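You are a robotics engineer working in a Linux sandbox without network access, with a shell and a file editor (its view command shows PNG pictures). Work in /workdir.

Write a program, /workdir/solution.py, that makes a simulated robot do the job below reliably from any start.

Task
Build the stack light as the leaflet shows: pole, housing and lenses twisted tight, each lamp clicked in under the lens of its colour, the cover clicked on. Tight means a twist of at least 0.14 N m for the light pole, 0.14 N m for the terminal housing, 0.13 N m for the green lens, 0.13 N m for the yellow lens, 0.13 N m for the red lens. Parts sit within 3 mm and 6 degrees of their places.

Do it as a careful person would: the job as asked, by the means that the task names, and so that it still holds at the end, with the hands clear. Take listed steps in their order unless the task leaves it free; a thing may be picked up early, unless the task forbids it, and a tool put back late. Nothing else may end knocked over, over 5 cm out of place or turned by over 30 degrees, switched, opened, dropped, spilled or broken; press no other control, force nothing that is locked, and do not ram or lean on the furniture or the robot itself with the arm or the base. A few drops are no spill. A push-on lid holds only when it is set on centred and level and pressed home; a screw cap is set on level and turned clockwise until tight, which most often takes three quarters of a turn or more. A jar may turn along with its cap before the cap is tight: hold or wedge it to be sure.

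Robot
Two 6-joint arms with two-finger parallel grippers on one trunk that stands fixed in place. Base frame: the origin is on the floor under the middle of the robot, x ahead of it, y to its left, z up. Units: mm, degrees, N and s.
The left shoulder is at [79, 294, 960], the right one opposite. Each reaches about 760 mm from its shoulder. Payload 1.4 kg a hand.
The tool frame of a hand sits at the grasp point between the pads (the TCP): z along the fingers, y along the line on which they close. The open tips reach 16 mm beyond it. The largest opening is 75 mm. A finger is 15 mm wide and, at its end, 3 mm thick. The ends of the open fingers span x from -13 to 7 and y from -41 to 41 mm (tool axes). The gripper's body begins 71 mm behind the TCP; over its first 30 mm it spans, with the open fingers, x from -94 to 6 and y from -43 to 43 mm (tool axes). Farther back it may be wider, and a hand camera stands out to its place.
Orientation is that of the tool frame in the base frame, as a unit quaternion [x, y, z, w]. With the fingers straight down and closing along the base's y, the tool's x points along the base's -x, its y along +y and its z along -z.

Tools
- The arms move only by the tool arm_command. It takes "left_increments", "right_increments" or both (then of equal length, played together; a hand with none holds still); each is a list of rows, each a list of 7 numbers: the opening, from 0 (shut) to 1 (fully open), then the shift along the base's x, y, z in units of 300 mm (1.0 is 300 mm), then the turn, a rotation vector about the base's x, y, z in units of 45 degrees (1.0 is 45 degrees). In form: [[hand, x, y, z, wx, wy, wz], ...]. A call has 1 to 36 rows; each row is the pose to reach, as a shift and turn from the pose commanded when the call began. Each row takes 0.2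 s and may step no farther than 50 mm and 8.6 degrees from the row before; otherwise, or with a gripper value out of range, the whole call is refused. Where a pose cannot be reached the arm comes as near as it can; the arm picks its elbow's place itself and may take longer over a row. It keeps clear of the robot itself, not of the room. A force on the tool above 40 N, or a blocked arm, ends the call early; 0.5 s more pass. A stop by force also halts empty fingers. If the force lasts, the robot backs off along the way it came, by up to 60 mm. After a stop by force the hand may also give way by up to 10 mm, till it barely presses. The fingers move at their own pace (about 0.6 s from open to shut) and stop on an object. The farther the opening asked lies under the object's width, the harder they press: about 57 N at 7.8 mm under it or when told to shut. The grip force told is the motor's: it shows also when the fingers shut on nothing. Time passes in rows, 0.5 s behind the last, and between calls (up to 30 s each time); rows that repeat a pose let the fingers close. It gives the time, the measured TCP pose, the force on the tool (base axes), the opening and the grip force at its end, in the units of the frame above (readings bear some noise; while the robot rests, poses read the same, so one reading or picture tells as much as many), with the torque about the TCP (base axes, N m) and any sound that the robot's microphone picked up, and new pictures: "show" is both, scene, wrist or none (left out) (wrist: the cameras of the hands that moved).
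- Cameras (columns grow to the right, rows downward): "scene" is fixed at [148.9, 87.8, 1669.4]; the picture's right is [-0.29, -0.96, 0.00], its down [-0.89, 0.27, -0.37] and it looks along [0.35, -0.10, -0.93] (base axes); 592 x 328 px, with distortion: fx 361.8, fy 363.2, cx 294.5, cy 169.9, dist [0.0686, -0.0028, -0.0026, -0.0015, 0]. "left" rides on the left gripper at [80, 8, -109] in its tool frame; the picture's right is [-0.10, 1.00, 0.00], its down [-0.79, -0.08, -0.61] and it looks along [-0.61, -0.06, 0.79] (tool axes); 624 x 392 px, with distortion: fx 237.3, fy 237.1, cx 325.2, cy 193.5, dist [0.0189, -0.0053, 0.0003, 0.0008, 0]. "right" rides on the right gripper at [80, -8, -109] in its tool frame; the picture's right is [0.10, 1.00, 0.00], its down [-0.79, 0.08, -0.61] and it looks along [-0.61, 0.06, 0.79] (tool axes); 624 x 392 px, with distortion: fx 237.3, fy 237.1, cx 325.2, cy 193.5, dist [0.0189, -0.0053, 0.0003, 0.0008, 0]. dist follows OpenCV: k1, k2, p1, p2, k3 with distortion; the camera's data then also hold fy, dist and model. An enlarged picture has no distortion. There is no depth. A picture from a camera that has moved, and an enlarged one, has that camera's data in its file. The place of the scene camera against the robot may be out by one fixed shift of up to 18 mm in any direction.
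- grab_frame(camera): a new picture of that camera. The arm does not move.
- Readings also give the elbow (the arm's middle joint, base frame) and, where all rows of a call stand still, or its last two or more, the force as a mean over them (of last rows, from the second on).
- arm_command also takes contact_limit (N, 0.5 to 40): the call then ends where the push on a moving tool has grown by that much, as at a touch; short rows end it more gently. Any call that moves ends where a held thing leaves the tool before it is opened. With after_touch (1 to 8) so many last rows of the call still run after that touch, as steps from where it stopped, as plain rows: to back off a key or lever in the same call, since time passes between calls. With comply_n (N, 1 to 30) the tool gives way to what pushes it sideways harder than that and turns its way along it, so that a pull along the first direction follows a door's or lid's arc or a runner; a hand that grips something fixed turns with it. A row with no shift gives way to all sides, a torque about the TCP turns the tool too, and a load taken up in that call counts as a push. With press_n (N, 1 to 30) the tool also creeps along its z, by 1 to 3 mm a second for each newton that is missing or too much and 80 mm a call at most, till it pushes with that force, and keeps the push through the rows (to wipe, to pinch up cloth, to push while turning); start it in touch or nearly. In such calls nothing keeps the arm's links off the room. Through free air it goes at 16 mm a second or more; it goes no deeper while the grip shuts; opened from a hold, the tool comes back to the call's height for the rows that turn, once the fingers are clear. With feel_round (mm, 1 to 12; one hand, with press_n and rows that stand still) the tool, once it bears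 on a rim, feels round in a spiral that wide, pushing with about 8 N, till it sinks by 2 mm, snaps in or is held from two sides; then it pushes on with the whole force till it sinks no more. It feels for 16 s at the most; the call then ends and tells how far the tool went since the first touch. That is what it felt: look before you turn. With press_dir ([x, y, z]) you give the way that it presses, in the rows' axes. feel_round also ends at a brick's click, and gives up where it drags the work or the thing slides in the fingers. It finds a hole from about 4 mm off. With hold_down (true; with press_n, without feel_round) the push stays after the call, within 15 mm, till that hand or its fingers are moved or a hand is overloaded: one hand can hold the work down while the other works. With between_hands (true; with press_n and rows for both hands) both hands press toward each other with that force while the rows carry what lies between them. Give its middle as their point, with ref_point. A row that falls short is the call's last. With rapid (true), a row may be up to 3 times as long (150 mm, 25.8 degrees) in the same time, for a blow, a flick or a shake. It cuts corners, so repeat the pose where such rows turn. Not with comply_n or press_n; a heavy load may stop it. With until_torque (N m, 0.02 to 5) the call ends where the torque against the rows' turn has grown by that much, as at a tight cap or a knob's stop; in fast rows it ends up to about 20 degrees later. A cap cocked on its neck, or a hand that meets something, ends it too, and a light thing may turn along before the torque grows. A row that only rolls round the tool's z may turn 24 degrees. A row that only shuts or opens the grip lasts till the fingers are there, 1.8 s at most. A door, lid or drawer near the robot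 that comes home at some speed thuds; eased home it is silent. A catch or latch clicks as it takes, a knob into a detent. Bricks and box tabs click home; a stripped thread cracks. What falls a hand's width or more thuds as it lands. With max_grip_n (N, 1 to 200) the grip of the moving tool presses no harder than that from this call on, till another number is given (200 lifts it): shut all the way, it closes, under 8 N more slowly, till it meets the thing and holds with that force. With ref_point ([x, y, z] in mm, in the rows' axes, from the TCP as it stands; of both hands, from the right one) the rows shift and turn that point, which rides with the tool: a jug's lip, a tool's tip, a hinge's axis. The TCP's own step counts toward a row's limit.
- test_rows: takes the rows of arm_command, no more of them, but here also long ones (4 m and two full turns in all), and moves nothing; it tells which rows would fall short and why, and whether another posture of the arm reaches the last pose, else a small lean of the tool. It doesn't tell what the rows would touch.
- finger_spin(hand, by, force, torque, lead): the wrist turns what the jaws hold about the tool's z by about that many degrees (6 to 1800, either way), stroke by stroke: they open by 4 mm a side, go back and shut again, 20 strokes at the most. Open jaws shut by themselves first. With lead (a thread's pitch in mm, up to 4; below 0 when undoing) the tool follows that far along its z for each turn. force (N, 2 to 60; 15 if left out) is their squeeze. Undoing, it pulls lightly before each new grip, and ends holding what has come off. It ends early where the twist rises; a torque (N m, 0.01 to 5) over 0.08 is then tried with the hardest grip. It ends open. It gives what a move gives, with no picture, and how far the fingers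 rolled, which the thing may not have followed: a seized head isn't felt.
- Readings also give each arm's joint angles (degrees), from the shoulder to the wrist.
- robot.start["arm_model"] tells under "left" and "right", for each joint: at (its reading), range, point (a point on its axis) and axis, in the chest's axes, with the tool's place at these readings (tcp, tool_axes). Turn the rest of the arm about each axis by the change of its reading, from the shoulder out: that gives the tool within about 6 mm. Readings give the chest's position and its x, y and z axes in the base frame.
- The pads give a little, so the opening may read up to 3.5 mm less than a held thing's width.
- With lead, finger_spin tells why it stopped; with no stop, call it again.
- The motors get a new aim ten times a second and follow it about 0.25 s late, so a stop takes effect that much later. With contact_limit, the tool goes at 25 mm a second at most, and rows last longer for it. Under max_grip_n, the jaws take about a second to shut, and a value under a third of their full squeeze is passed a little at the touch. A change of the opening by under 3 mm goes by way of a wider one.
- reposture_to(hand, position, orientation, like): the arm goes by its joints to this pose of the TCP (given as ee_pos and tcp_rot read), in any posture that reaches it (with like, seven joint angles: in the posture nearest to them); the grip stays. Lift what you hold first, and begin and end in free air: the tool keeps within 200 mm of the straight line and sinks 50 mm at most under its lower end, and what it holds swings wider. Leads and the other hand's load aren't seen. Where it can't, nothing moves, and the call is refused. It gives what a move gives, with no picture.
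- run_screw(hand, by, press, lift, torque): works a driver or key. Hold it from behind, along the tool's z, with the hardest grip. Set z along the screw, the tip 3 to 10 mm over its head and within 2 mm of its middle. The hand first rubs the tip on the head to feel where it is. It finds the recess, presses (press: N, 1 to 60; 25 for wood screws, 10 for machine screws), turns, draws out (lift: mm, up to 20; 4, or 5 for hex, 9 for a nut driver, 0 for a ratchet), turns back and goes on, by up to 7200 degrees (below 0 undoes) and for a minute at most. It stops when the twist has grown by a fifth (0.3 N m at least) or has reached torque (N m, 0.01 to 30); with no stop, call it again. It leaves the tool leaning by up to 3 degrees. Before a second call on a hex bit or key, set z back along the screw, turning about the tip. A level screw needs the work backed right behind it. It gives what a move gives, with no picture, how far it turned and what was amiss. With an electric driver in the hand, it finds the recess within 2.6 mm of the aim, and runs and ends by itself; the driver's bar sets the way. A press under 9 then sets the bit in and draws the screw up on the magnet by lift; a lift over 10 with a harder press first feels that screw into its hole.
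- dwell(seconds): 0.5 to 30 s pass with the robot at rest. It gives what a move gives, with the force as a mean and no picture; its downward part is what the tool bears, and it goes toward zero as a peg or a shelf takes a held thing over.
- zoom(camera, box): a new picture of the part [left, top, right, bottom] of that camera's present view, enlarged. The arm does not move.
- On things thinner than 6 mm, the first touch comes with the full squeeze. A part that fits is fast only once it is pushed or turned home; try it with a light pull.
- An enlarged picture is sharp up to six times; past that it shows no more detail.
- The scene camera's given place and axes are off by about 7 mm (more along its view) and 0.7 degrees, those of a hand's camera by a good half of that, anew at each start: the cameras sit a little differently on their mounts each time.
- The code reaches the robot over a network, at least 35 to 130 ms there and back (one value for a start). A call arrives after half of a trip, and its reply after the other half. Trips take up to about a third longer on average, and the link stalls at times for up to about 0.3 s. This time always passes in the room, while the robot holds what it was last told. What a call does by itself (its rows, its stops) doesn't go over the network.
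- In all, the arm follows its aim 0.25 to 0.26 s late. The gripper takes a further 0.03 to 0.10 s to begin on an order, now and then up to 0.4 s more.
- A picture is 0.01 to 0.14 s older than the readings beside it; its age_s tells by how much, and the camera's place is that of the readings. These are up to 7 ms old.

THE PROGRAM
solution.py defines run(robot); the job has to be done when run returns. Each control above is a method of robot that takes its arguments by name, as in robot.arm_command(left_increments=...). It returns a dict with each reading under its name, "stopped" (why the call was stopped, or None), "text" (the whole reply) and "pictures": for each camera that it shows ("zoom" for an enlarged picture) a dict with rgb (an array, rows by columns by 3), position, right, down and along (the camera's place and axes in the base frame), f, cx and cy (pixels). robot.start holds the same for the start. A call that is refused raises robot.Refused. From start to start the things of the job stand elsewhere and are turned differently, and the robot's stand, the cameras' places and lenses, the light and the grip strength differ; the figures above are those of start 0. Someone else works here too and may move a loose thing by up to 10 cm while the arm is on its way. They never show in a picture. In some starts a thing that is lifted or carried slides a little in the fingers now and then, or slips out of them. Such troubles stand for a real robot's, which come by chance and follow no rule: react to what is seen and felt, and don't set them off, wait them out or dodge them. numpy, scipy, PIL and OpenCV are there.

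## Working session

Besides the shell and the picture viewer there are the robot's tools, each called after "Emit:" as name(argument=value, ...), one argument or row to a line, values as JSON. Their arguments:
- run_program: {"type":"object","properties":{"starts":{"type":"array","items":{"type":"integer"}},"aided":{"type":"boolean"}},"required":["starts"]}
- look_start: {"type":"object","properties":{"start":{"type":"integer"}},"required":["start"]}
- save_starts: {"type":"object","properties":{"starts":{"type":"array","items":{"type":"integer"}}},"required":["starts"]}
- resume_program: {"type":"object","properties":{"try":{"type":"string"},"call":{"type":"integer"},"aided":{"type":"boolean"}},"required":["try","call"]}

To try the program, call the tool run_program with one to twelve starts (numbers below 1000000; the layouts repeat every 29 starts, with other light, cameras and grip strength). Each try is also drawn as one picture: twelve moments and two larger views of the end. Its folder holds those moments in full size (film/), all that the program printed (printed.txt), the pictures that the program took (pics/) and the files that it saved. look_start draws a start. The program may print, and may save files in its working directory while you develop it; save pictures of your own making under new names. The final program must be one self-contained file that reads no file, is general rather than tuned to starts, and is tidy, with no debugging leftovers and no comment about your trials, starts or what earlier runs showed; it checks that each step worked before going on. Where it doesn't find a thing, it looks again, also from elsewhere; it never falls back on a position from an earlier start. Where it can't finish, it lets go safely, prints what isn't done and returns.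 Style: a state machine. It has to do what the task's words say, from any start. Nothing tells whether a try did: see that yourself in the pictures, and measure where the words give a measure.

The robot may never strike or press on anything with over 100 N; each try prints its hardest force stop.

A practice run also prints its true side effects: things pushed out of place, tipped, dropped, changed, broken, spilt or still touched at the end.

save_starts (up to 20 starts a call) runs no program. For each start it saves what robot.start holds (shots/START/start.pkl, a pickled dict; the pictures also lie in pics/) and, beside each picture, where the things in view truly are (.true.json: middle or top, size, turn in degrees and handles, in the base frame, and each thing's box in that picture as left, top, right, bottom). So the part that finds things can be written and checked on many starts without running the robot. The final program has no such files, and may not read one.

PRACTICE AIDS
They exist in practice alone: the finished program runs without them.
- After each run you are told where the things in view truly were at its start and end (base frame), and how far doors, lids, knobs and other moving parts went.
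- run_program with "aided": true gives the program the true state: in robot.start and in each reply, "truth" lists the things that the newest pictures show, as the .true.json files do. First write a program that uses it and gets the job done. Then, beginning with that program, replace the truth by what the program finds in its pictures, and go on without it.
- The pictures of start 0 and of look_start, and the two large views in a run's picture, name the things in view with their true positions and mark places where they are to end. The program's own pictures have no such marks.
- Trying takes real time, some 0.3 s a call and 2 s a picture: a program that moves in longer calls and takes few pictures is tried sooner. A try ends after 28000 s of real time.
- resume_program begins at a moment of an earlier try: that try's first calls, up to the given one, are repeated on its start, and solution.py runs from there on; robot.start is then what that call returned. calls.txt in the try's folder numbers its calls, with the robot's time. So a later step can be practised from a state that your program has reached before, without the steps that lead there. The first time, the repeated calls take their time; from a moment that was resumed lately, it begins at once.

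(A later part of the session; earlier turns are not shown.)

View /workdir/dev/v.png

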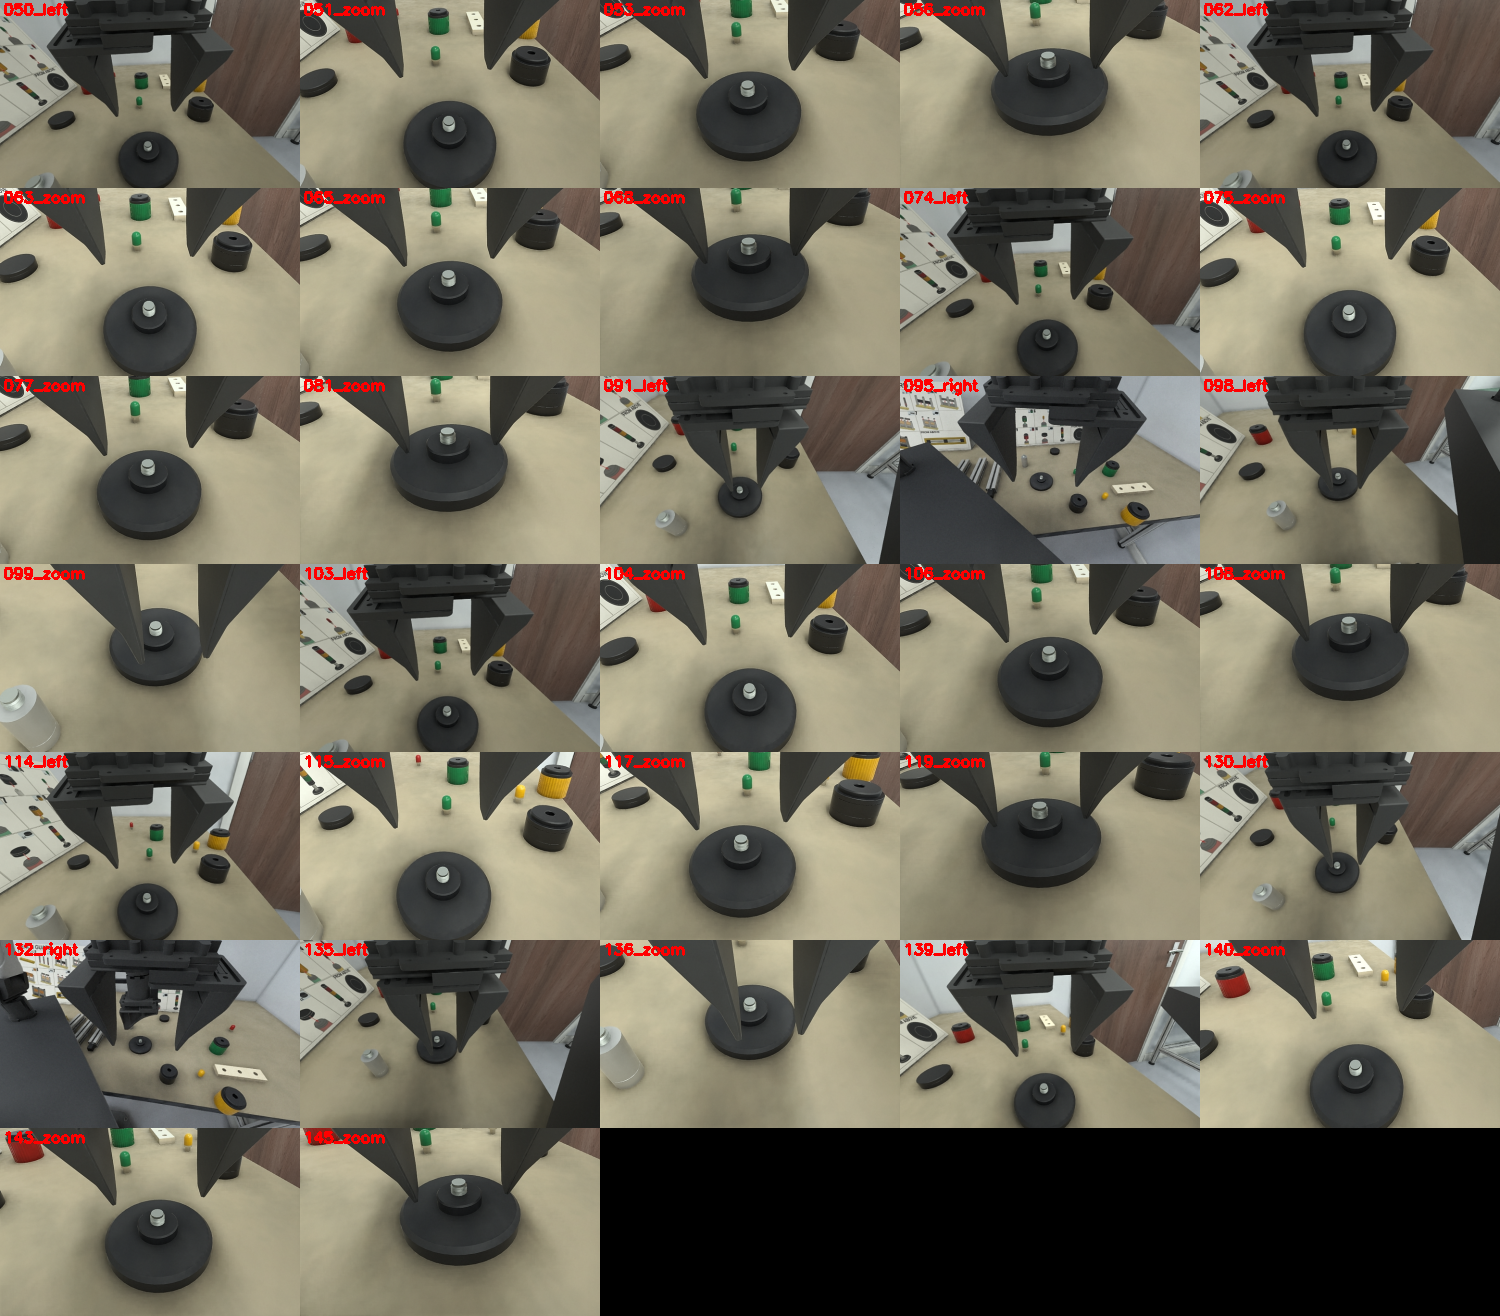

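```bash
cd /workdir && cat src/h_job.py
```

```text
# ----------------------------------------------------------------- the job

# Tool poses of the left arm as bearing, reach, height, yaw and tilt; the right arm mirrors them.
PARK = (15, 280, CRUISE_Z, 0, 30)
SURVEY = [(-15, 320, 930, -60, 0), (-18, 380, 930, 0, 30), (-35, 430, 900, 10, 35), (-50, 300, 900, 0, -5),
          (-45, 330, 900, 70, 15), (-55, 280, 980, 50, 0), (-10, 280, 980, -25, 15), (0, 280, 950, 0, 10)]
HOME = 1.5  # a part that is home lies at most this far above its seat
TORQUE_MARGIN = 2  # how many times the asked twist the wrist must feel beyond its own friction


def station(arm, bearing, reach, z, yaw, tilt):
    side = SIDE[arm.hand]
    return arm.chain.solve(polar_pose(arm, side * bearing, reach, z, side * yaw, tilt))


class Skills:
    """The moves and looks that the states of the job are made of."""

    def __init__(self, robot):
        self.rig, self.planner = Rig(robot), None
        self.foot = self.rig.parts[0]
        self.torques = []  # felt while turning; the first ones, on the still loose pole, show the wrist's friction

    def travel(self, arm, goal):
        way = self.planner.route(arm, goal)
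        if way is None:
            raise Setback("no free way was found")
        arm.run_through(way, 35 if self.rig.held(arm) else 44)

    def park(self, arm):
        """Draw an arm back, after the other one if that bars its way."""
        def parked(each):
            return abs(each.posture() - station(each, *PARK)).max() < 3

        free = parked(arm) or self.planner.route(arm, station(arm, *PARK))
        for each in [arm] if free else [self.rig.other(arm), arm]:
            if not parked(each):
                self.travel(each, station(each, *PARK))

    def approach(self, arm, postures):
        """Go to the last of some postures, with the other arm clear of them all."""
        other = self.rig.other(arm)
        if (self.planner.clearance(other, [other.posture()], {}, partner=postures)[0] < 15
                or not self.planner.route(arm, postures[-1])):
            self.park(other)
        self.travel(arm, postures[-1])

    def watch(self, part, worker, postures, across):
        """Post the other arm where it sees the part's seat while the worker is in any of some postures."""
        arm = self.rig.other(worker)
        posts = self.planner.posts(worker, self.rig.seat(part)[0], self.rig.layout(), postures, across)
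        posture = self.planner.first_in_reach(arm, posts)
        if posture is None:
            raise Setback("no view of the light was found")
        self.travel(arm, posture)
        self.glance(arm, self.foot)
        self.check_kit()

    def glance(self, arm, part=None):
        """Take a wide picture, learn from it, and note the parts that are gone from their places."""
        rig, shot = self.rig, self.rig.shoot(arm)
        scores, layout = rig.track(shot, part), rig.layout()
        for each in layout:
            if each.holder is None and scores.get(each, 1) < Fit.MATCH and shot.vacant(each, layout):
                if rig.parts[1].holder is each:
                    spots = rig.middle(each) + box(range(-80, 81, 40), range(-80, 81, 40), [0])
                    rig.refit(shot, each, [(spot, UP) for spot in spots], 12)
                    raise Setback("the light has been moved")
                rig.lose(each)
        return shot

    def close_up(self, arm, part, below=0):
        """An enlarged picture of a part and of so much under it."""
        base, axis = self.rig.place(part)
        spread = (-part.radius - 8 - below / 3, part.radius + 8 + below / 3)
        corners = box(spread, spread, (-below - part.height / 2, part.height / 2))
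        return self.rig.shoot(arm, apply(pose(rot(lies(axis) * turn_between(UP, axis)), part.middle(base, axis)), corners))

    def examine(self, arm, part, below=0, hidden=0):
        """Look closely at a part; returns how well it matched, or hidden if it is out of sight."""
        return self.rig.track(self.close_up(arm, part, below), part).get(part, hidden)

    def vantages(self, point, rise):
        """For each arm that has one, the nearer first, a posture from which it looks down on a point."""
        for arm in self.rig.nearest(point):
            partner = [station(self.rig.other(arm), *PARK)]
            lookouts = self.planner.lookouts(arm, point, self.rig.layout(), partner, (rise, rise + 8, rise - 8))
            posture = self.planner.first_in_reach(arm, lookouts)
            if posture is not None:
                yield arm, posture

    def identify(self, part):
        """Go and see where and how a part rests on the table."""
        for arm, posture in itertools.islice(self.vantages(self.rig.middle(part), 40), 1):
            self.approach(arm, [posture])
            self.rig.doubt(part, [5, 5, 0])
            self.rig.observe(self.rig.shoot(arm))
            self.rig.identify(self.close_up(arm, part, 25), part)

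    def gauge(self, part):
        """Measure with both cameras how far a part is above its seat."""
        if max(self.examine(arm, part, 20 + self.rig.gap(part)[0]) for arm in self.rig.arms) < Fit.MATCH:
            raise Setback(f"the {part.name} is not seen at the light")
        trace('gauge', part, self.rig)
        return self.rig.gap(part)[0]

    def check_kit(self):
        for part in self.rig.parts:
            if not (part.found or part.sought):
                raise Setback(f"the {part.name} is gone from its place")

    def clasp(self, arm, width):
        arm.set_grip(0)
        trace('clasp', arm.opening, width)
        if not -4 < arm.opening - width < 1:
            arm.set_grip(opening_for(width))
            raise Setback("the fingers missed the part")

    def offer(self, part, base, axis, gap):
        """The tool pose that has the held part gap mm above a place."""
        now, direction = self.rig.place(part)
        return shifted(turned(part.holder.tool(), turn_between(direction, axis), now), base + axis * gap - now)

    def swing(self, part, goal):
        """The turns of the shoulder and the wrist that take the underside of the held part to a nearby point."""
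        arm, joints, change = part.holder, np.flatnonzero(SHOULDER + WRIST), np.zeros(6)
        for _ in range(3):
            base = apply(arm.tool(arm.posture() + change), self.rig.belief[part][:3])
            levers = np.radians(arm.chain.levers(arm.posture() + change, base))[joints]
            change[joints] += np.linalg.solve(levers.T, goal - base)
        return change

    def insert(self, part):
        """Lower the held part into its mate. Friction holds all joints but those in use, which keeps the aim exact."""
        arm, rig = part.holder, self.rig
        lever = apart(rig.seat(part)[0], arm.chain.base)
        arm.settle(arm.need(self.offer(part, *rig.seat(part), part.overlap)) - SHOULDER * np.degrees(7 / lever), 2.5)
        for _ in range(4):
            self.gauge(part)
            seat, axis = rig.seat(part)
            change = self.swing(part, seat + axis * (part.overlap - 0.5))
            trace('trim', change)
            if np.linalg.norm(change * WRIST) < 0.16:
                break
            arm.settle(arm.posture() + change * WRIST, 0.4, WRIST)
        arm.run_through([arm.posture() + SHOULDER * (change + np.degrees(3.5 / lever))], 2)
        trace('entered', np.array(rig.gap(part)))
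        arm.shake(arm.aim_for(arm.need(self.offer(part, *rig.seat(part), -1))), 0.1)
        arm.strain()
        rig.doubt(part, [0.3, 0, 0.3], 0.5)
        return rig.clicked or self.gauge(part) < part.overlap - 1.5

    def release(self, part, rest=None):
        """Let go of the part: on the table, where it is to rest with this axis, or else on the light."""
        arm, rig = part.holder, self.rig
        if rest is None:
            seat, axis = rig.seat(part)
            gap = 0 if part.fast else rig.gap(part)[0]
            rig.put(part, part.under, seat + axis * gap, axis, [0.3, 0.3, 1], 0.5)
        else:
            rig.rest(part, rig.middle(part), rest, 2)
        arm.let_go()
        arm.withdraw()

    def turn(self, part, stroke, press):
        """Grip the part on the light, turn it through one stroke and let go; returns whether it resisted as if tight."""
        arm, rig = stroke.arm, self.rig

        def hold(yaw):
            return arm.need(grip_pose(part, rig.place(part), yaw, stroke.tilt))

        now = stroke.first + wrap(heading(arm.tool()[:3, 1]) - stroke.first + 15) - 105
        arm.run_through([hold(yaw) for yaw in np.linspace(now, stroke.first, 12)], 20)
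        self.gauge(part)
        arm.settle(hold(stroke.first), 1.5)
        self.clasp(arm, part.width)
        arm.bear(press)
        start, middle = arm.tool(), rig.place(part)[0]
        for begin in range(0, round(stroke.first - stroke.last) - 29, 30):
            arm.follow([arm.need(turned(start, -UP * angle, middle)) for angle in np.linspace(begin, begin + 30, 5)])
            self.torques.append(-arm.torque @ arm.chain.forward(arm.q)[:3, 2])
            tight = self.torques[-1] - np.median(self.torques[:20]) > TORQUE_MARGIN * part.torque
            drift = apply(arm.tool() @ inverse(start), middle) - middle
            if tight or np.linalg.norm(drift[:2]) > 9:
                break
        trace('turn', 0.0, np.array(self.torques[-1 - begin // 30:]), drift, arm.force)
        arm.let_go()
        rig.drag(self.foot, drift)
        rig.doubt(part, [0, 0, 1])
        return tight


class Job(Skills):
    """The state machine: each state does one step, checks it and returns the next state."""
    PATIENCE = 24  # how often the plan may be made anew for one part

    def __init__(self, robot):
        super().__init__(robot)
        self.part, self.transfer, self.overview = self.foot, None, []

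    def run(self, state):
        while state:
            trace('state', self, state)
            try:
                state = state()
            except Setback as setback:
                print(f"{state.__name__} ({self.part.name}): {setback}")
                state = {self.recover: self.plan, self.finish: None}.get(state, self.recover)

    def survey(self):
        """Look over the table with both hands' cameras, to find the parts, the free room and the arms' errors."""
        rig = self.rig
        shots = [Shot(arm, rig.robot.start["pictures"][arm.hand]) for arm in rig.arms]

        def visit(arm, view):
            with contextlib.suppress(Setback):
                arm.run_through([station(arm, *view)], 44)

        for arm in rig.arms:
            visit(arm, PARK)
        for arm, view in itertools.product(rig.arms, SURVEY + [PARK]):
            visit(arm, view)
            shots.append(rig.shoot(arm))
        rig.balance(shots)
        for shot in reversed(shots):
            rig.observe_fingers(shot)
        for tolerance in (7, 4, 3):
            rig.locate(shots, [UP], tolerance)
        self.planner, self.overview = Planner(rig, Space(rig, shots)), shots
        return self.plan

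    def plan(self):
        """Decide what comes next."""
        rig, planner = self.rig, self.planner
        part = next((part for part in rig.parts if not part.fast), None)
        if part is None:
            return self.finish
        planner.attempts = planner.attempts + 1 if part is self.part else 1
        self.part, loaded = part, any(rig.held(arm) for arm in rig.arms)
        if planner.attempts > self.PATIENCE:
            return self.put_back if loaded and planner.attempts < 2 * self.PATIENCE else self.finish
        if not all(each.found or each.sought for each in rig.parts):
            return self.search
        if loaded:
            return self.put_back
        if not part.found:
            return self.search
        return self.twist if part.holder else self.fetch

    def fetch(self):
        """Work out what to carry where, to bring the next part to its place or to make room there."""
        rig, planner, part = self.rig, self.planner, self.part
        if self.foot.fast or rig.parts[1].holder:
            planner.site = rig.place(self.foot)[0]
        elif planner.site is None or planner.daring() > 2:
            planner.choose_site()
        if part is self.foot and apart(rig.place(part)[0], planner.site) < 15:
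            part.fast = True
            return self.plan
        self.transfer = planner.next_transfer(part)
        if self.transfer is None:
            if part.holder is None:
                self.identify(part)
            raise Setback("no hand can get at it")
        self.overview = []
        return self.pick

    def put_back(self):
        """Find a spot for a part that is still in a hand; if there is no better one, where it came from."""
        rig, (part, pick, *_) = self.rig, self.transfer
        self.transfer = (self.planner.rehome(part, [pick], {**rig.layout(), part: rig.place(part)})
                         or Transfer(part, pick, pick, pick.place))
        return self.set_down

    def search(self):
        """Look for the missing parts. One that the survey overlooked is then taken off the map of foreign things."""
        rig, shots = self.rig, []
        missing = [part for part in rig.parts if not part.found]
        for arm, posture in self.search_postures(missing, shots):
            self.approach(arm, [posture])
            shots.append(self.glance(arm))
            for part in rig.locate(shots, RESTS, 3):
                self.identify(part)
                if self.overview:
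                    self.planner.space = Space(rig, self.overview)
            if all(part.found for part in rig.parts):
                return self.plan
        for part in missing:
            part.sought = True
        raise Setback("a part was not found")

    def search_postures(self, missing, shots):
        """Views of where some parts last were, then of all the table, then of what in the shots is most like them."""
        rig = self.rig
        for rise, place in itertools.product((54, 36), [rig.middle(part) for part in missing if part in rig.belief.slots]):
            yield from self.vantages(place, rise)
        for arm, (bearing, *view) in itertools.product(rig.arms, SURVEY):
            posture = station(arm, bearing + 8 * (self.planner.chance() - self.planner.chance()), *view)
            if self.planner.clearance(arm, [posture], rig.layout(), load=rig.held(arm))[0] > 20:
                yield arm, posture
        clues = [each for shot in shots for part in missing if not part.found for each in shot.sighted.get(part, [])]
        for clue in sorted(clues, key=lambda each: -each.score)[:3]:
            yield from self.vantages(clue.middle, 45)

    def pick(self):
        """Take a part from the table."""
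        rig, part, (arm, yaw, tilt, _, width, _, postures) = self.rig, self.transfer.part, self.transfer.pick
        expected = rig.middle(part)

        def hold(lift=0.0):
            return shifted(grip_pose(part, rig.place(part), yaw, tilt), UP * lift)

        self.park(rig.other(arm))
        arm.grip = opening_for(width)
        self.travel(arm, postures[-1])
        rig.doubt(part, [2, 2, 0])
        self.glance(arm, part)
        self.check_kit()
        depth = 2 * expected[2] - TABLE_Z - apply(hold(), TIP)[2]
        for lift in (depth + 14, 0, 0, 0):
            if self.examine(arm, part, hidden=1) < Fit.MATCH / 2:
                rig.lose(part)
            self.check_kit()
            if apart(rig.middle(part), expected) > 10:
                raise Setback(f"the {part.name} has moved")
            trace('pickmiss', (arm.tool() - hold())[:3, 3])
            miss = np.linalg.norm((arm.tool() - hold())[:3, 3])
            if miss < 2.5:
                break
            if miss > 10:
                arm.move(hold(lift))
            arm.settle(arm.need(hold(lift)), 2 + lift / 4)
        self.clasp(arm, width)
        rig.take(part, arm)
        arm.withdraw(part.weight)
        if arm.opening < width - 5:
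            raise Setback(f"the {part.name} has slipped in the fingers")
        return self.set_down if self.transfer.place else self.set_on

    def carry(self):
        """Bring the held part over its destination, and see how it lies in the fingers there."""
        part, (arm, *_, postures) = self.transfer.part, self.transfer.drop
        self.approach(arm, postures)
        self.rig.doubt(part, [0.7, 0.1, 0.7], 1.5, 2)
        self.glance(arm, part)
        self.check_kit()
        self.examine(arm, part)
        trace('inhand', self.rig.belief[part])

    def set_down(self):
        """Set the held part down on a free spot of the table."""
        part, arm, place = self.transfer.part, self.transfer.drop.arm, self.transfer.place
        self.carry()
        arm.move(self.offer(part, *place, 10))
        self.glance(arm, part)
        arm.settle(arm.need(self.offer(part, *place, 8)), 8 if part.weight > HEAVY else 3)
        arm.move(self.offer(part, *place, -3), 2)
        self.release(part, place[1])
        if self.examine(arm, part) < Fit.MATCH:
            self.rig.lose(part)
        elif self.planner.daring():
            self.identify(part)
        return self.plan

    def set_on(self):
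        """Set the held part on the light, centred and level."""
        rig, part, (arm, yaw, *_, postures) = self.rig, self.part, self.transfer.drop
        rig.doubt(self.foot, [2, 2, 0])
        self.carry()
        self.watch(part, arm, postures, yaw)
        rig.clicked = False
        for _ in range(4):
            arm.move(self.offer(part, *rig.seat(part), part.overlap + 12), 7)
            self.gauge(part)
            if self.insert(part):
                break
        else:
            raise Setback("it did not go onto its seat")
        if not part.torque:
            return self.press
        self.release(part)
        return self.twist

    def press(self):
        """Push a lamp or the cover until it has clicked home."""
        rig, part, arm = self.rig, self.part, self.part.holder
        for force in (8, 15, 22):
            arm.push(force)
            if rig.clicked:
                break
        else:
            raise Setback("it did not click")
        part.fast = True
        self.release(part)
        if max(self.examine(each, part, 20) for each in rig.arms) < Fit.MATCH / 2:
            rig.lose(part)
        return self.plan

    def twist(self):
        """Turn a threaded part clockwise, stroke by stroke, until it is down on its seat and tight."""
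        rig, part = self.rig, self.part
        stroke = self.planner.stroke(part, rig.place(part)[0], rig.layout())
        if stroke is None:
            return self.fetch
        arm, yaw = stroke.arm, (stroke.first + stroke.last) / 2
        postures = stroke.postures + [arm.need(arm.above(grip_pose(part, rig.place(part), yaw, stroke.tilt)))]
        arm.grip = opening_for(part.width)
        self.approach(arm, postures)
        self.watch(part, arm, postures, None)
        self.glance(arm, self.foot)
        self.gauge(part)
        arm.move(grip_pose(part, rig.place(part), yaw, stroke.tilt))
        tight = any(self.turn(part, stroke, press) for press in [6] * 5 + [8, 10, 12, 12])
        arm.withdraw()
        part.fast = self.gauge(part) < HOME and tight
        return self.plan

    def recover(self):
        """After a setback: note what the hands still hold, let go of all else, and draw them up."""
        rig = self.rig
        for arm in rig.arms:
            if rig.held(arm) and arm.opening < 5:
                rig.lose(rig.held(arm))
            part = rig.held(arm)
            if not part and arm.grip == 0:
                arm.let_go()
            if self.planner.clearance(arm, [arm.posture()], rig.layout(), arm.opening, part)[0] < 20:
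                arm.withdraw(part.weight if part else 0)
        if self.planner.daring():
            self.park(rig.arms[self.planner.attempts % 2])
        return self.plan

    def finish(self):
        """Tell what isn't done, and draw both hands clear."""
        missing = [part.name for part in self.rig.parts if not part.fast]
        print("Not done: " + ", ".join(missing) if missing else "The stack light is built.")
        for arm in self.rig.arms * 2:
            with contextlib.suppress(Setback):
                self.park(arm)


def run(robot):
    job = Job(robot)
    job.run(job.survey)
```

```bash
cd /workdir && cat src/a_geom.py | sed -n 1,170p
```

```text
"""Builds the stack light with two arms.

The hands' cameras find the parts and keep a running estimate of where they and the soft arms truly are.
One hand sets each part on while the other watches from the side. The state machine is Job, at the end:

    survey -> plan -> fetch -> pick -> set_on -> twist or press -> plan -> ... -> finish
                                    -> set_down -> plan
    plan -> search, if a part is missing; any setback -> recover -> plan, then put_back if a part is still held

Units are mm, degrees, N and N m. A pose is a 4 x 4 matrix in the base frame.
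"""
import contextlib
import copy
import functools
import itertools
from collections import namedtuple

import cv2
import numpy as np
from scipy.spatial import ConvexHull
from scipy.spatial.transform import Rotation

# ---------------------------------------------------------------- geometry

UP = np.array([0.0, 0.0, 1.0])
SIDE = {"left": 1, "right": -1}


def rot(vector):
    """The rotation matrix of a rotation vector."""
    return cv2.Rodrigues(np.radians(np.array(vector, float)))[0]


def rotvec(matrix):
    return np.degrees(Rotation.from_matrix(matrix[:3, :3]).as_rotvec())


def pose(matrix, place):
    out = np.eye(4)
    out[:3, :3], out[:3, 3] = matrix, place
    return out


def inverse(frame):
    return pose(frame[:3, :3].T, -frame[:3, :3].T @ frame[:3, 3])


def apply(frame, points):
    return np.asarray(points) @ frame[:3, :3].T + frame[:3, 3]


def shifted(frame, shift):
    return pose(frame[:3, :3], frame[:3, 3] + shift)


def turned(frame, vector, about):
    """The pose turned by a rotation vector about a point."""
    turn = rot(vector)
    return pose(turn, about - turn @ about) @ frame


def unit(vector):
    return vector / (np.linalg.norm(vector, axis=-1, keepdims=True) + 1e-12)


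def turn_between(a, b):
    """The shortest rotation vector that takes direction a to direction b."""
    normal = np.cross(a, b)
    return unit(normal) * np.degrees(np.arctan2(np.linalg.norm(normal), a @ b))


def heading(vector):
    return np.degrees(np.arctan2(vector[1], vector[0]))


def level(angle):
    """The level unit vector with this heading."""
    return np.array([np.cos(np.radians(angle)), np.sin(np.radians(angle)), 0.0])


def lies(axis):
    return abs(axis[2]) < 0.5


def wrap(angle):
    return (angle + 180) % 360 - 180


def attitude(yaw, tilt):
    """Tool axes with level jaws, the fingers leaning from straight down toward the heading yaw."""
    return rot([0, 0, yaw]) @ rot([0, 180 - tilt, 0])


def box(xs, ys, zs):
    return np.array(list(itertools.product(xs, ys, zs)), float)


def lattice(low, high, step=1):
    """A grid of points in a plane, as rows by columns by two."""
    return np.stack(np.meshgrid(np.arange(low[0], high[0], step), np.arange(low[1], high[1], step)), -1)


def apart(a, b):
    """The level distance between points."""
    return np.linalg.norm(np.asarray(a)[..., :2] - np.asarray(b)[..., :2], axis=-1)


# -------------------------------------------------------------- kinematics

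REST_ANGLES = np.array([0.0, 0, 90, 0, 90, 0])


class Chain:
    """The six joints of one arm, taken from the robot's own arm model."""

    def __init__(self, start, hand):
        model = start["arm_model"][hand]
        chest = pose(np.array(start["chest axes"]).T, start["chest position"])
        joints = [i for i, (low, high) in enumerate(model["range"]) if high > low]
        self.low, self.high = np.array(model["range"])[joints].T
        points, axes, moved = [], [], chest
        for i, rest in zip(joints, REST_ANGLES):
            point, axis = np.array(model["point"][i]), unit(np.array(model["axis"][i]))
            points.append(apply(moved, point))
            axes.append(moved[:3, :3] @ axis)
            moved = moved @ turned(np.eye(4), axis * (rest - model["at"][i]), point)
        self.points, self.axes = np.array(points), np.round(axes)
        tool = moved @ pose(np.array(model["tool_axes"]).T, model["tcp"])
        self.tool = pose(np.round(tool[:3, :3]), tool[:3, 3])
        self.base = self.points[0] * [1, 1, 0]
        self.twists = np.zeros((6, 4, 4))
        self.twists[:, :3, :3] = np.cross(np.eye(3), self.axes[:, None])
        self.twists[:, :3, 3] = np.cross(self.points, self.axes)

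    def frames(self, q):
        """How each link has moved from its place at the rest angles, in one posture or in each of many."""
        steps = (np.eye(4) + np.sin(angle) * twist + (1 - np.cos(angle)) * (twist @ twist)
                 for angle, twist in zip(np.radians(q - REST_ANGLES).T[..., None, None], self.twists))
        return np.array(list(itertools.accumulate(steps, np.matmul)))

    def forward(self, q):
        return self.frames(q)[-1] @ self.tool

    def levers(self, q, at=None):
        """How a point (the TCP if none is given) moves with each joint, in mm for each radian."""
        frames = self.frames(q)
        twists = frames @ self.twists @ np.linalg.inv(frames)
        at = (frames[-1] @ self.tool)[:3, 3] if at is None else at
        return np.einsum("jab,...b->...ja", twists[:, :3, :3], at) + twists[:, :3, 3]

    def solve(self, tool):
        """The elbow-up joint angles for a tool pose, whatever their limits; None if out of reach."""
        base, shoulder, elbow, pitch, yaw, roll = self.points
        link = tool @ inverse(self.tool)
        wrist = apply(link, [yaw[0], yaw[1], roll[2]]) - base
        swing = heading(wrist)
        turn = rot([0, 0, -swing]) @ link[:3, :3]
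        dip = np.arctan2(-turn[2, 0], turn[0, 0])
        sideways = np.degrees(np.arcsin(np.clip(turn[1, 0], -1, 1)))
        spin = np.degrees(np.arctan2(-turn[1, 2], turn[1, 1]))
        out = np.hypot(*wrist[:2]) - (shoulder - base)[0] - (yaw - pitch)[0] * np.cos(dip)
        high = wrist[2] - (shoulder - base)[2] + (yaw - pitch)[0] * np.sin(dip)
        upper, fore, span = np.linalg.norm(elbow - shoulder), np.linalg.norm(pitch - elbow), np.hypot(out, high)
        if not abs(upper - fore) < span < upper + fore:
            return None
        bend = np.arccos((span ** 2 - upper ** 2 - fore ** 2) / (2 * upper * fore))
        lean = np.degrees(np.arctan2(out, high) - np.arctan2(fore * np.sin(bend), upper + fore * np.cos(bend)))
        fold = np.degrees(bend + np.arcsin((pitch - elbow)[2] / fore))
        return np.array([swing * self.axes[0, 2], lean, fold, np.degrees(dip) + 90 - lean - fold,
                         90 + sideways * self.axes[4, 2], spin * self.axes[5, 0]])
```

```bash
cd /workdir && cat src/g_plan.py
```

```text
# Balls (x, y, z, radius) that fill a finger and the rest of a hand in tool axes, and the links at the rest angles.
FINGER_BALLS = np.array([(4, 1, 13, 3), (-5, 1, 13, 3)] + [(x, 2, 2, 3.5) for x in (5, -5, -15)]
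                        + [(x, 3, -12, 4) for x in (5, -10, -26)] + [(x, 6, -28, 7) for x in (2, -18, -38)]
                        + [(x, 11, -50, 12) for x in (-2, -22, -42, -62)])
HAND_BALLS = np.array([(x, y, -76, 17) for x in (-84, -58, -32, -5) for y in (-46, -16, 16, 46)]
                      + [(-47, 0, z, 33) for z in (-110, -140)]
                      + [(-90, 0, -100, 16), (81, 0, -120, 21), (50, 0, -123, 10), (20, 0, -123, 10)])
LINK_BALLS = {2: [(80, 0, 1224, 55)] + [(x, 0, 1284, 42) for x in (130, 180, 230, 280)],
              3: [(325, 0, 1284, 48), (399, 0, 1345, 45)], 4: [(399, 0, 1284, 38)]}
SHELF_EDGE, SHELF_TOP = 180, 865
MAST, MAST_RADIUS = (-45, 0), 55
CRUISE_Z = 1060  # clears all that stands on the table, the finished light included
STEEP = (48, 54, 59, -31, -36, -42)  # tilts of the tool that lie a quarter turn from one another
TILTS = (25, 33, 16, 41, 8, 0, -8, -16, 64) + STEEP
ENDWISE = ("top to the right", "top to the left")

Grasp = namedtuple("Grasp", "arm yaw tilt slant width place postures")
Transfer = namedtuple("Transfer", "part pick drop place")
Stroke = namedtuple("Stroke", "arm tilt first last postures")


def grip_pose(part, place, yaw, tilt):
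    """The tool pose that holds a part: an upright one at its grip height, a fallen one just beyond its middle."""
    (base, axis), sine = place, np.sin(np.radians(tilt))
    axes = attitude(yaw + lies(axis) * wrap(4 * (heading(axis) - yaw)) / 4, tilt)
    if axis[2] > 0.5:
        height = part.grip_height + max(tilt - 52, 0) * np.clip((part.height - 25) / 18, 0, 1.5)
        tip = base + UP * height + level(yaw) * min(part.height / 14, 3.5) * sine - axes[:, 0] * min(tilt / 8, 4)
    else:
        tip = np.maximum(part.middle(base, axis) + 5 * axes[:, 2], [-np.inf, -np.inf, TABLE_Z + 2.5 + 7 * abs(sine)])
    return pose(axes, tip - axes @ TIP)


def slant(axis, yaw, tilt):
    """How a grasp holds a part: by its ends, or so that the part is upright when the tool has the tilt returned."""
    if abs(axis @ level(yaw + 90)) > 0.5:
        return ENDWISE[int(axis @ level(yaw + 90) > 0)]
    return wrap(tilt + 90 * round(heading([axis[2], axis @ level(yaw)]) / 90))


def rests(grasp):
    """The axes, as near upright as may be, with which a part can be set down from a grasp."""
    if grasp.slant in TILTS:
        return [UP]
    if grasp.slant in ENDWISE or wrap(grasp.slant + 90) in TILTS or wrap(grasp.slant - 90) in TILTS:
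        return LYING
    return [-UP]


def polar_pose(arm, bearing, reach, z, yaw, tilt):
    """A tool pose relative to an arm's base; the yaw counts from the bearing."""
    return pose(attitude(bearing + yaw, tilt), arm.chain.base + level(bearing) * reach + UP * z)


def without(layout, *parts):
    return {part: place for part, place in layout.items() if part not in parts}


def cylinder_distance(points, base, axis, radius, height):
    along = (points - base) @ axis
    across = np.sqrt(np.maximum(np.square(points - base).sum(-1) - along ** 2, 0))
    return np.hypot(np.maximum(across - radius, 0), np.maximum(abs(along - height / 2) - height / 2, 0))


class Planner:
    """Chooses the building site, grasps, places to set things down, lookouts and the ways between them.

    The more attempts a part takes, the more it leaves to chance, so as not to make a failed choice over and over.
    """

    def __init__(self, rig, space):
        self.rig, self.space, self.site = rig, space, None
        self.attempts, self.dice = 0, np.random.default_rng(0)

    def daring(self):
        return min(max(self.attempts - 2, 0), 6) / 2

    def chance(self, size=None):
        return self.daring() * self.dice.random(size)

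    def balls(self, arm, postures, opening, load=None):
        """The centres of the balls that fill an arm and its load in each of some postures, and their radii."""
        frames, fingers = arm.stand() @ arm.chain.frames(np.array(postures)), FINGER_BALLS + [0, opening / 2, 0, 0]
        hand = [HAND_BALLS, fingers, fingers * [1, -1, 1, 1]]
        if load:
            base, axis = self.rig.belief[load].reshape(2, 3)
            hand.append(np.r_[base + axis * load.height / 2, np.hypot(load.radius, load.height / 2)])
        groups = [(frames[5] @ arm.chain.tool, np.vstack(hand))]
        groups += [(frames[link], np.add(balls, [0, arm.chain.base[1], 0, 0])) for link, balls in LINK_BALLS.items()]
        centres = [balls[:, :3] @ frame[:, :3, :3].swapaxes(1, 2) + frame[:, None, :3, 3] for frame, balls in groups]
        return np.concatenate(centres, axis=1), np.concatenate([balls[:, 3] for _, balls in groups])

    def distance(self, points, layout, tips=False):
        """How far points are from the table, the robot's trunk and all things; fingertips may come closer."""
        gaps = [points[..., 2] - TABLE_Z + 10 * tips, self.space.distance(points) + 4 * self.daring() * tips,
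                apart(points, MAST) - MAST_RADIUS,
                np.hypot(np.maximum(points[..., 0] - SHELF_EDGE, 0), np.maximum(points[..., 2] - SHELF_TOP, 0))]
        gaps += [cylinder_distance(points, arm.chain.base + UP * SHELF_TOP, UP, 75, 145) for arm in self.rig.arms]
        gaps += [cylinder_distance(points, *place, part.radius, part.height) for part, place in layout.items()]
        return np.min(gaps, axis=0)

    def clearance(self, arm, postures, layout, opening=FULL_OPENING, load=None, partner=None):
        """The free room around an arm in each of some postures; partner gives postures of the other arm."""
        centres, radii = self.balls(arm, postures, opening, load)
        gaps = self.distance(centres, layout, radii < 5)
        if partner is not None:
            others, sizes = self.balls(self.rig.other(arm), partner, FULL_OPENING)
            for each in others:
                gaps = np.minimum(gaps, (np.linalg.norm(centres[:, :, None] - each, axis=3) - sizes).min(2) - 32)
        return (gaps - radii).min(1)

    def route(self, arm, goal):
        """The postures through which an arm gets safely to a goal posture; None if there is no way."""
        start, layout, partner = arm.posture(), self.rig.layout(), [self.rig.other(arm).posture()]
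        ends = np.array([arm.tool(posture)[:3, 3] for posture in (start, goal)])
        bearings, reaches = [arm.bearing(end) for end in ends], np.clip(apart(ends, arm.chain.base), 300, 460)
        up, over, down = (arm.solve(polar_pose(arm, np.dot(bearings, mix), reaches @ mix, CRUISE_Z, 0, 38))
                          for mix in ([1, 0], [0.5, 0.5], [0, 1]))
        rise, sink = (arm.solve(shifted(arm.tool(posture), UP * 110)) for posture in (start, goal))
        best, best_slack = None, -np.inf
        for vias in ([], [sink], [rise], [rise, sink], [over], [up], [down], [up, sink], [rise, down], [up, down],
                     [rise, up, down], [up, down, sink], [rise, up, down, sink]):
            way = [start] + [via for via in vias if via is not None] + [goal]
            postures = np.vstack([np.linspace(a, b, 2 + int(abs(a - b).max() / 2.5)) for a, b in zip(way, way[1:])])
            room = self.clearance(arm, postures, layout, max(arm.opening, arm.grip), self.rig.held(arm), partner)
            track = arm.chain.forward(postures)[:, :3, 3]
            wanted = np.min([room[k] - 3 + 0.2 * np.linalg.norm(track - track[k], axis=1) for k in (0, -1)], axis=0)
            slack = (room - np.clip(wanted, min(room[0], 3) - 3, 25)).min()
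            if slack >= 0:
                return way[1:]
            if slack > best_slack and room.min() > min(room[0] - 3, 2):
                best, best_slack = way[1:], slack
        return best

    def grasp(self, arm, part, place, layout, wanted=None):
        """How an arm can come down on the part at a place, or set it there with a wanted slant; None if it cannot."""
        bearing, axis = arm.bearing(place[0]), place[1]
        turns = wrap(heading(axis) - bearing + np.arange(0, 360, 90)) if lies(axis) else range(-96, 97, 12)
        options = sorted((abs(tilt - 26) / 8 + abs(turn) / 25 + self.chance(), tilt, bearing + turn)
                         for tilt in TILTS for turn in turns if wanted in (None, slant(axis, bearing + turn, tilt)))
        best, best_merit = None, -np.inf
        for cost, tilt, yaw in options:
            if 11 - cost <= best_merit:
                break
            tool, postures = grip_pose(part, place, yaw, tilt), []
            for lift in (0, HOVER / 2, HOVER):
                postures.append(arm.solve(shifted(tool, UP * lift), 2))
                if postures[-1] is None:
                    break
            else:
                endwise = slant(axis, yaw, tilt) in ENDWISE
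                width = part.height if endwise else part.width
                room = self.clearance(arm, postures, without(layout, part), opening_for(width)).min()
                sight = np.linspace((tool @ arm.mount())[:3, 3], part.middle(*place), 20)
                hidden = any(cylinder_distance(sight, *at, other.radius, other.height).min() < 1
                             for other, at in without(layout, part).items())
                stretch = max(0.8 * STRETCHED - min(posture[2] for posture in postures), 0)
                merit = min(room, 11) - cost - stretch / 5 - 6 * endwise - 2.5 * (hidden and wanted is None)
                if room > 3 and merit > best_merit:
                    best, best_merit = Grasp(arm, yaw, tilt, slant(axis, yaw, tilt), width, place, postures), merit
        return best

    def grasps(self, part, layout, wanted=None):
        found = [self.grasp(arm, part, layout[part], layout, wanted) for arm in self.rig.arms]
        return sorted(filter(None, found), key=lambda grasp: (grasp.slant in ENDWISE, abs(grasp.tilt - 26)))

    def righting(self, part, layout):
        """The grasps in which a fallen part can be turned a quarter turn toward upright."""
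        slants = STEEP if lies(layout[part][1]) else [wrap(tilt + 180) for tilt in STEEP]
        return [grasp for wanted in slants for grasp in self.grasps(part, layout, wanted)]

    def stroke(self, part, base, layout):
        """The widest clockwise turn that a hand can give a part of the light in one grip."""
        opening = opening_for(part.width)
        for tilt, arm in itertools.product((0, 8, 16, 24), self.rig.nearest(base)):
            bearing, postures = arm.bearing(base), {}
            for way in (1, -1):
                for turn in range(0, 106 * way, 15 * way):
                    posture = arm.solve(grip_pose(part, (base, UP), bearing + turn, tilt), 2.5)
                    if posture is None or self.clearance(arm, [posture], without(layout, part), opening)[0] < 6:
                        break
                    postures[bearing + turn] = posture
            if len(postures) > 6:
                return Stroke(arm, tilt, max(postures), min(postures), list(postures.values()))
        return None

    def lookouts(self, arm, target, layout, partner, rises, across=None):
        """Postures from which an arm's camera sees a point, first those at right angles to a heading."""
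        bearing = arm.bearing(target)
        options = sorted((distance / 100 + abs(rise - rises[0]) / 25 + abs(turn) / 60 + self.chance()
                          + (0 if across is None else 4 * (level(bearing + turn) @ level(across)) ** 2),
                          distance, rise, bearing + turn)
                         for distance in (250, 300, 360, 440, 540) for rise in rises for turn in range(-75, 76, 15))
        for _, distance, rise, yaw in options:
            eye = target + distance * (np.sin(np.radians(rise)) * UP - np.cos(np.radians(rise)) * level(yaw))
            axes = attitude(yaw, 56 - rise)
            tool = pose(axes, eye - axes @ arm.mount()[:3, 3])
            posture = arm.solve(tool, 3)
            if (posture is not None and apart(tool[:3, 3], arm.chain.base) > 225
                    and self.distance(np.linspace(eye, target, 30)[:-3], {}).min() > 10
                    and self.clearance(arm, [posture], layout, FULL_OPENING, self.rig.held(arm), partner)[0] > 22):
                yield posture

    def posts(self, worker, seat, layout, postures, across):
        """Lookouts from which the other arm sees a seat from the side while the worker is in any of some postures."""
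        return self.lookouts(self.rig.other(worker), seat + 10 * UP, layout, postures, (16, 26, 36, 6), across)

    def first_in_reach(self, arm, postures):
        return next((posture for posture in postures if self.route(arm, posture)), None)

    def seat(self, part):
        return self.site + UP * part.storey

    def future(self, part, layout):
        """The layout as it will be when the part's turn comes."""
        earlier = self.rig.parts[:self.rig.parts.index(part)]
        return {**layout, **{each: (self.seat(each), UP) for each in earlier}}

    def loose(self):
        return [part for part in self.rig.parts if part.found and part.holder is None and not part.fast]

    def direct(self, part, layout):
        """A transfer that takes the part to its seat in one grip, in sight of the other hand; None if there is none."""
        place = self.seat(part), UP
        for arm in self.rig.nearest(self.site):
            pick = self.grasp(arm, part, layout[part], layout)
            drop = pick and self.grasp(arm, part, place, layout, pick.slant)
            if drop and not part.under:
                return Transfer(part, pick, drop, place)
            if drop and 0 <= drop.tilt < STEEP[0]:
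                posts = self.posts(arm, place[0], without(layout, part), drop.postures, drop.yaw)
                if len(list(itertools.islice(posts, 3))) == 3:
                    return Transfer(part, pick, drop, None)
        return None

    def cut_off(self, part, layout):
        """Whether the light, grown to this part's turn, would itself bar the way to it."""
        return not self.grasps(part, self.future(part, {part: layout[part]}))

    def in_the_way(self, layout):
        foot = self.rig.parts[0]
        return [part for part in self.loose() if part is not foot
                and apart(layout[part][0], self.site) < foot.radius + part.radius + (54 if self.daring() > 2 else 18)]

    def workable(self):
        """What it costs to twist the lowest and the highest thread at the site; infinite if it can't be done."""
        threaded = [part for part in self.rig.parts if part.torque]
        strokes = [self.stroke(part, self.seat(part), {}) for part in (threaded[0], threaded[1], threaded[-1])]
        return sum(stroke.tilt / 5 + (210 + stroke.last - stroke.first) / 60 if stroke else np.inf for stroke in strokes)

    def choose_site(self):
        """Pick the place for the foot: near one arm, in sight of the other, with little to clear away."""
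        foot, layout = self.rig.parts[0], self.rig.layout()
        spots = np.vstack([layout[foot][0], self.space.spots(foot.radius + 12)])
        near, far = np.sort([apart(spots, arm.chain.base) for arm in self.rig.arms], axis=0)
        costs = (np.maximum(abs(near - 315) - 20, 0) / 25 + np.maximum(abs(far - 560) - 80, 0) / 60
                 + np.maximum(80 - self.space.read(self.space.margins, spots), 0) / 15)
        for part, (base, _) in without(layout, foot).items():
            costs += np.clip((110 + part.radius - apart(spots, base)) / 40, 0, 1.2)
        costs += self.chance(len(spots))
        costs[0] -= 1
        best, best_cost, tried = spots[0], np.inf, []
        for k in np.argsort(costs):
            if len(tried) < 30 and costs[k] < best_cost and all(apart(spots[k], other) > 25 for other in tried):
                self.site = spots[k]
                tried.append(self.site)
                cost = costs[k] + self.workable() + len(self.in_the_way(layout))
                if cost < best_cost:
                    cost += sum(self.cut_off(part, layout) for part in without(layout, foot))
                if cost < best_cost:
                    best, best_cost = self.site, cost
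        self.site = best

    def set_aside(self, part, layout, lanes=()):
        """A transfer of the part to a handier spot out of some grasps' lanes, or first of a part that hems it in."""
        picks = self.grasps(part, layout)
        if not picks:
            others = [each for each in self.loose() if each is not part]
            for lane in self.grasps(part, without(layout, *others)) if len(lanes) < 3 else []:
                for other in others:
                    if self.clearance(lane.arm, lane.postures, {other: layout[other]}, opening_for(lane.width)).min() <= 3:
                        transfer = self.set_aside(other, layout, lanes + (lane,))
                        if transfer:
                            return transfer
            return None
        return self.rehome(part, self.righting(part, layout), layout, lanes) or self.rehome(part, picks, layout, lanes)

    def free_spots(self, part, layout, lanes):
        """Spots for the part that are out of some grasps' lanes, the handiest first."""
        spots = self.space.spots(part.radius + 18)
        crowd = {**self.future(self.rig.parts[1], {}), **without(layout, part)}
        gaps = np.min([cylinder_distance(spots + 10 * UP, *at, other.radius, other.height) for other, at in crowd.items()]
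                      + [apart(spots, self.site) - (80 if part.under else 0)], axis=0) - part.radius
        reaches = np.array([apart(spots, arm.chain.base) for arm in self.rig.arms])
        costs = np.maximum(abs(reaches - 440) - 70, 0).sum(0) / 4 - np.minimum(gaps, 70) + 15 * self.chance(len(spots))
        tried = [layout[part][0]]
        for spot in spots[gaps > 20][np.argsort(costs[gaps > 20])]:
            if apart(spot, tried).min() > 28 and all(
                    self.clearance(lane.arm, lane.postures, {part: (spot, UP)}).min()
                    >= min(self.clearance(lane.arm, lane.postures, {}).min(), 15) for lane in lanes):
                tried.append(spot)
                yield spot

    def rehome(self, part, picks, layout, lanes=()):
        """A transfer of the part, in one of some grasps, to a place on the table from which it can best go on."""
        fallback = None
        for spot in self.free_spots(part, layout, lanes) if picks else []:
            for pick, place in ((pick, part.resting(spot, axis)) for pick in picks for axis in rests(pick)):
                drop = self.grasp(pick.arm, part, place, layout, pick.slant)
                then = self.future(part, {**layout, part: place})
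                if drop and (self.righting(part, then) or self.direct(part, then)):
                    return Transfer(part, pick, drop, place)
                if drop and not fallback and self.grasps(part, then):
                    fallback = Transfer(part, pick, drop, place)
        return fallback

    def next_transfer(self, part):
        """The next thing to carry so that the part gets to its seat; None if no way is found."""
        layout = self.rig.layout()
        first = self.in_the_way(layout) if not part.under or self.daring() > 2 else []
        for other in first + [each for each in self.loose() if each is not part and self.cut_off(each, layout)]:
            transfer = self.set_aside(other, layout)
            if transfer:
                return transfer
        return None if part.holder else self.direct(part, layout) or self.set_aside(part, layout)
```

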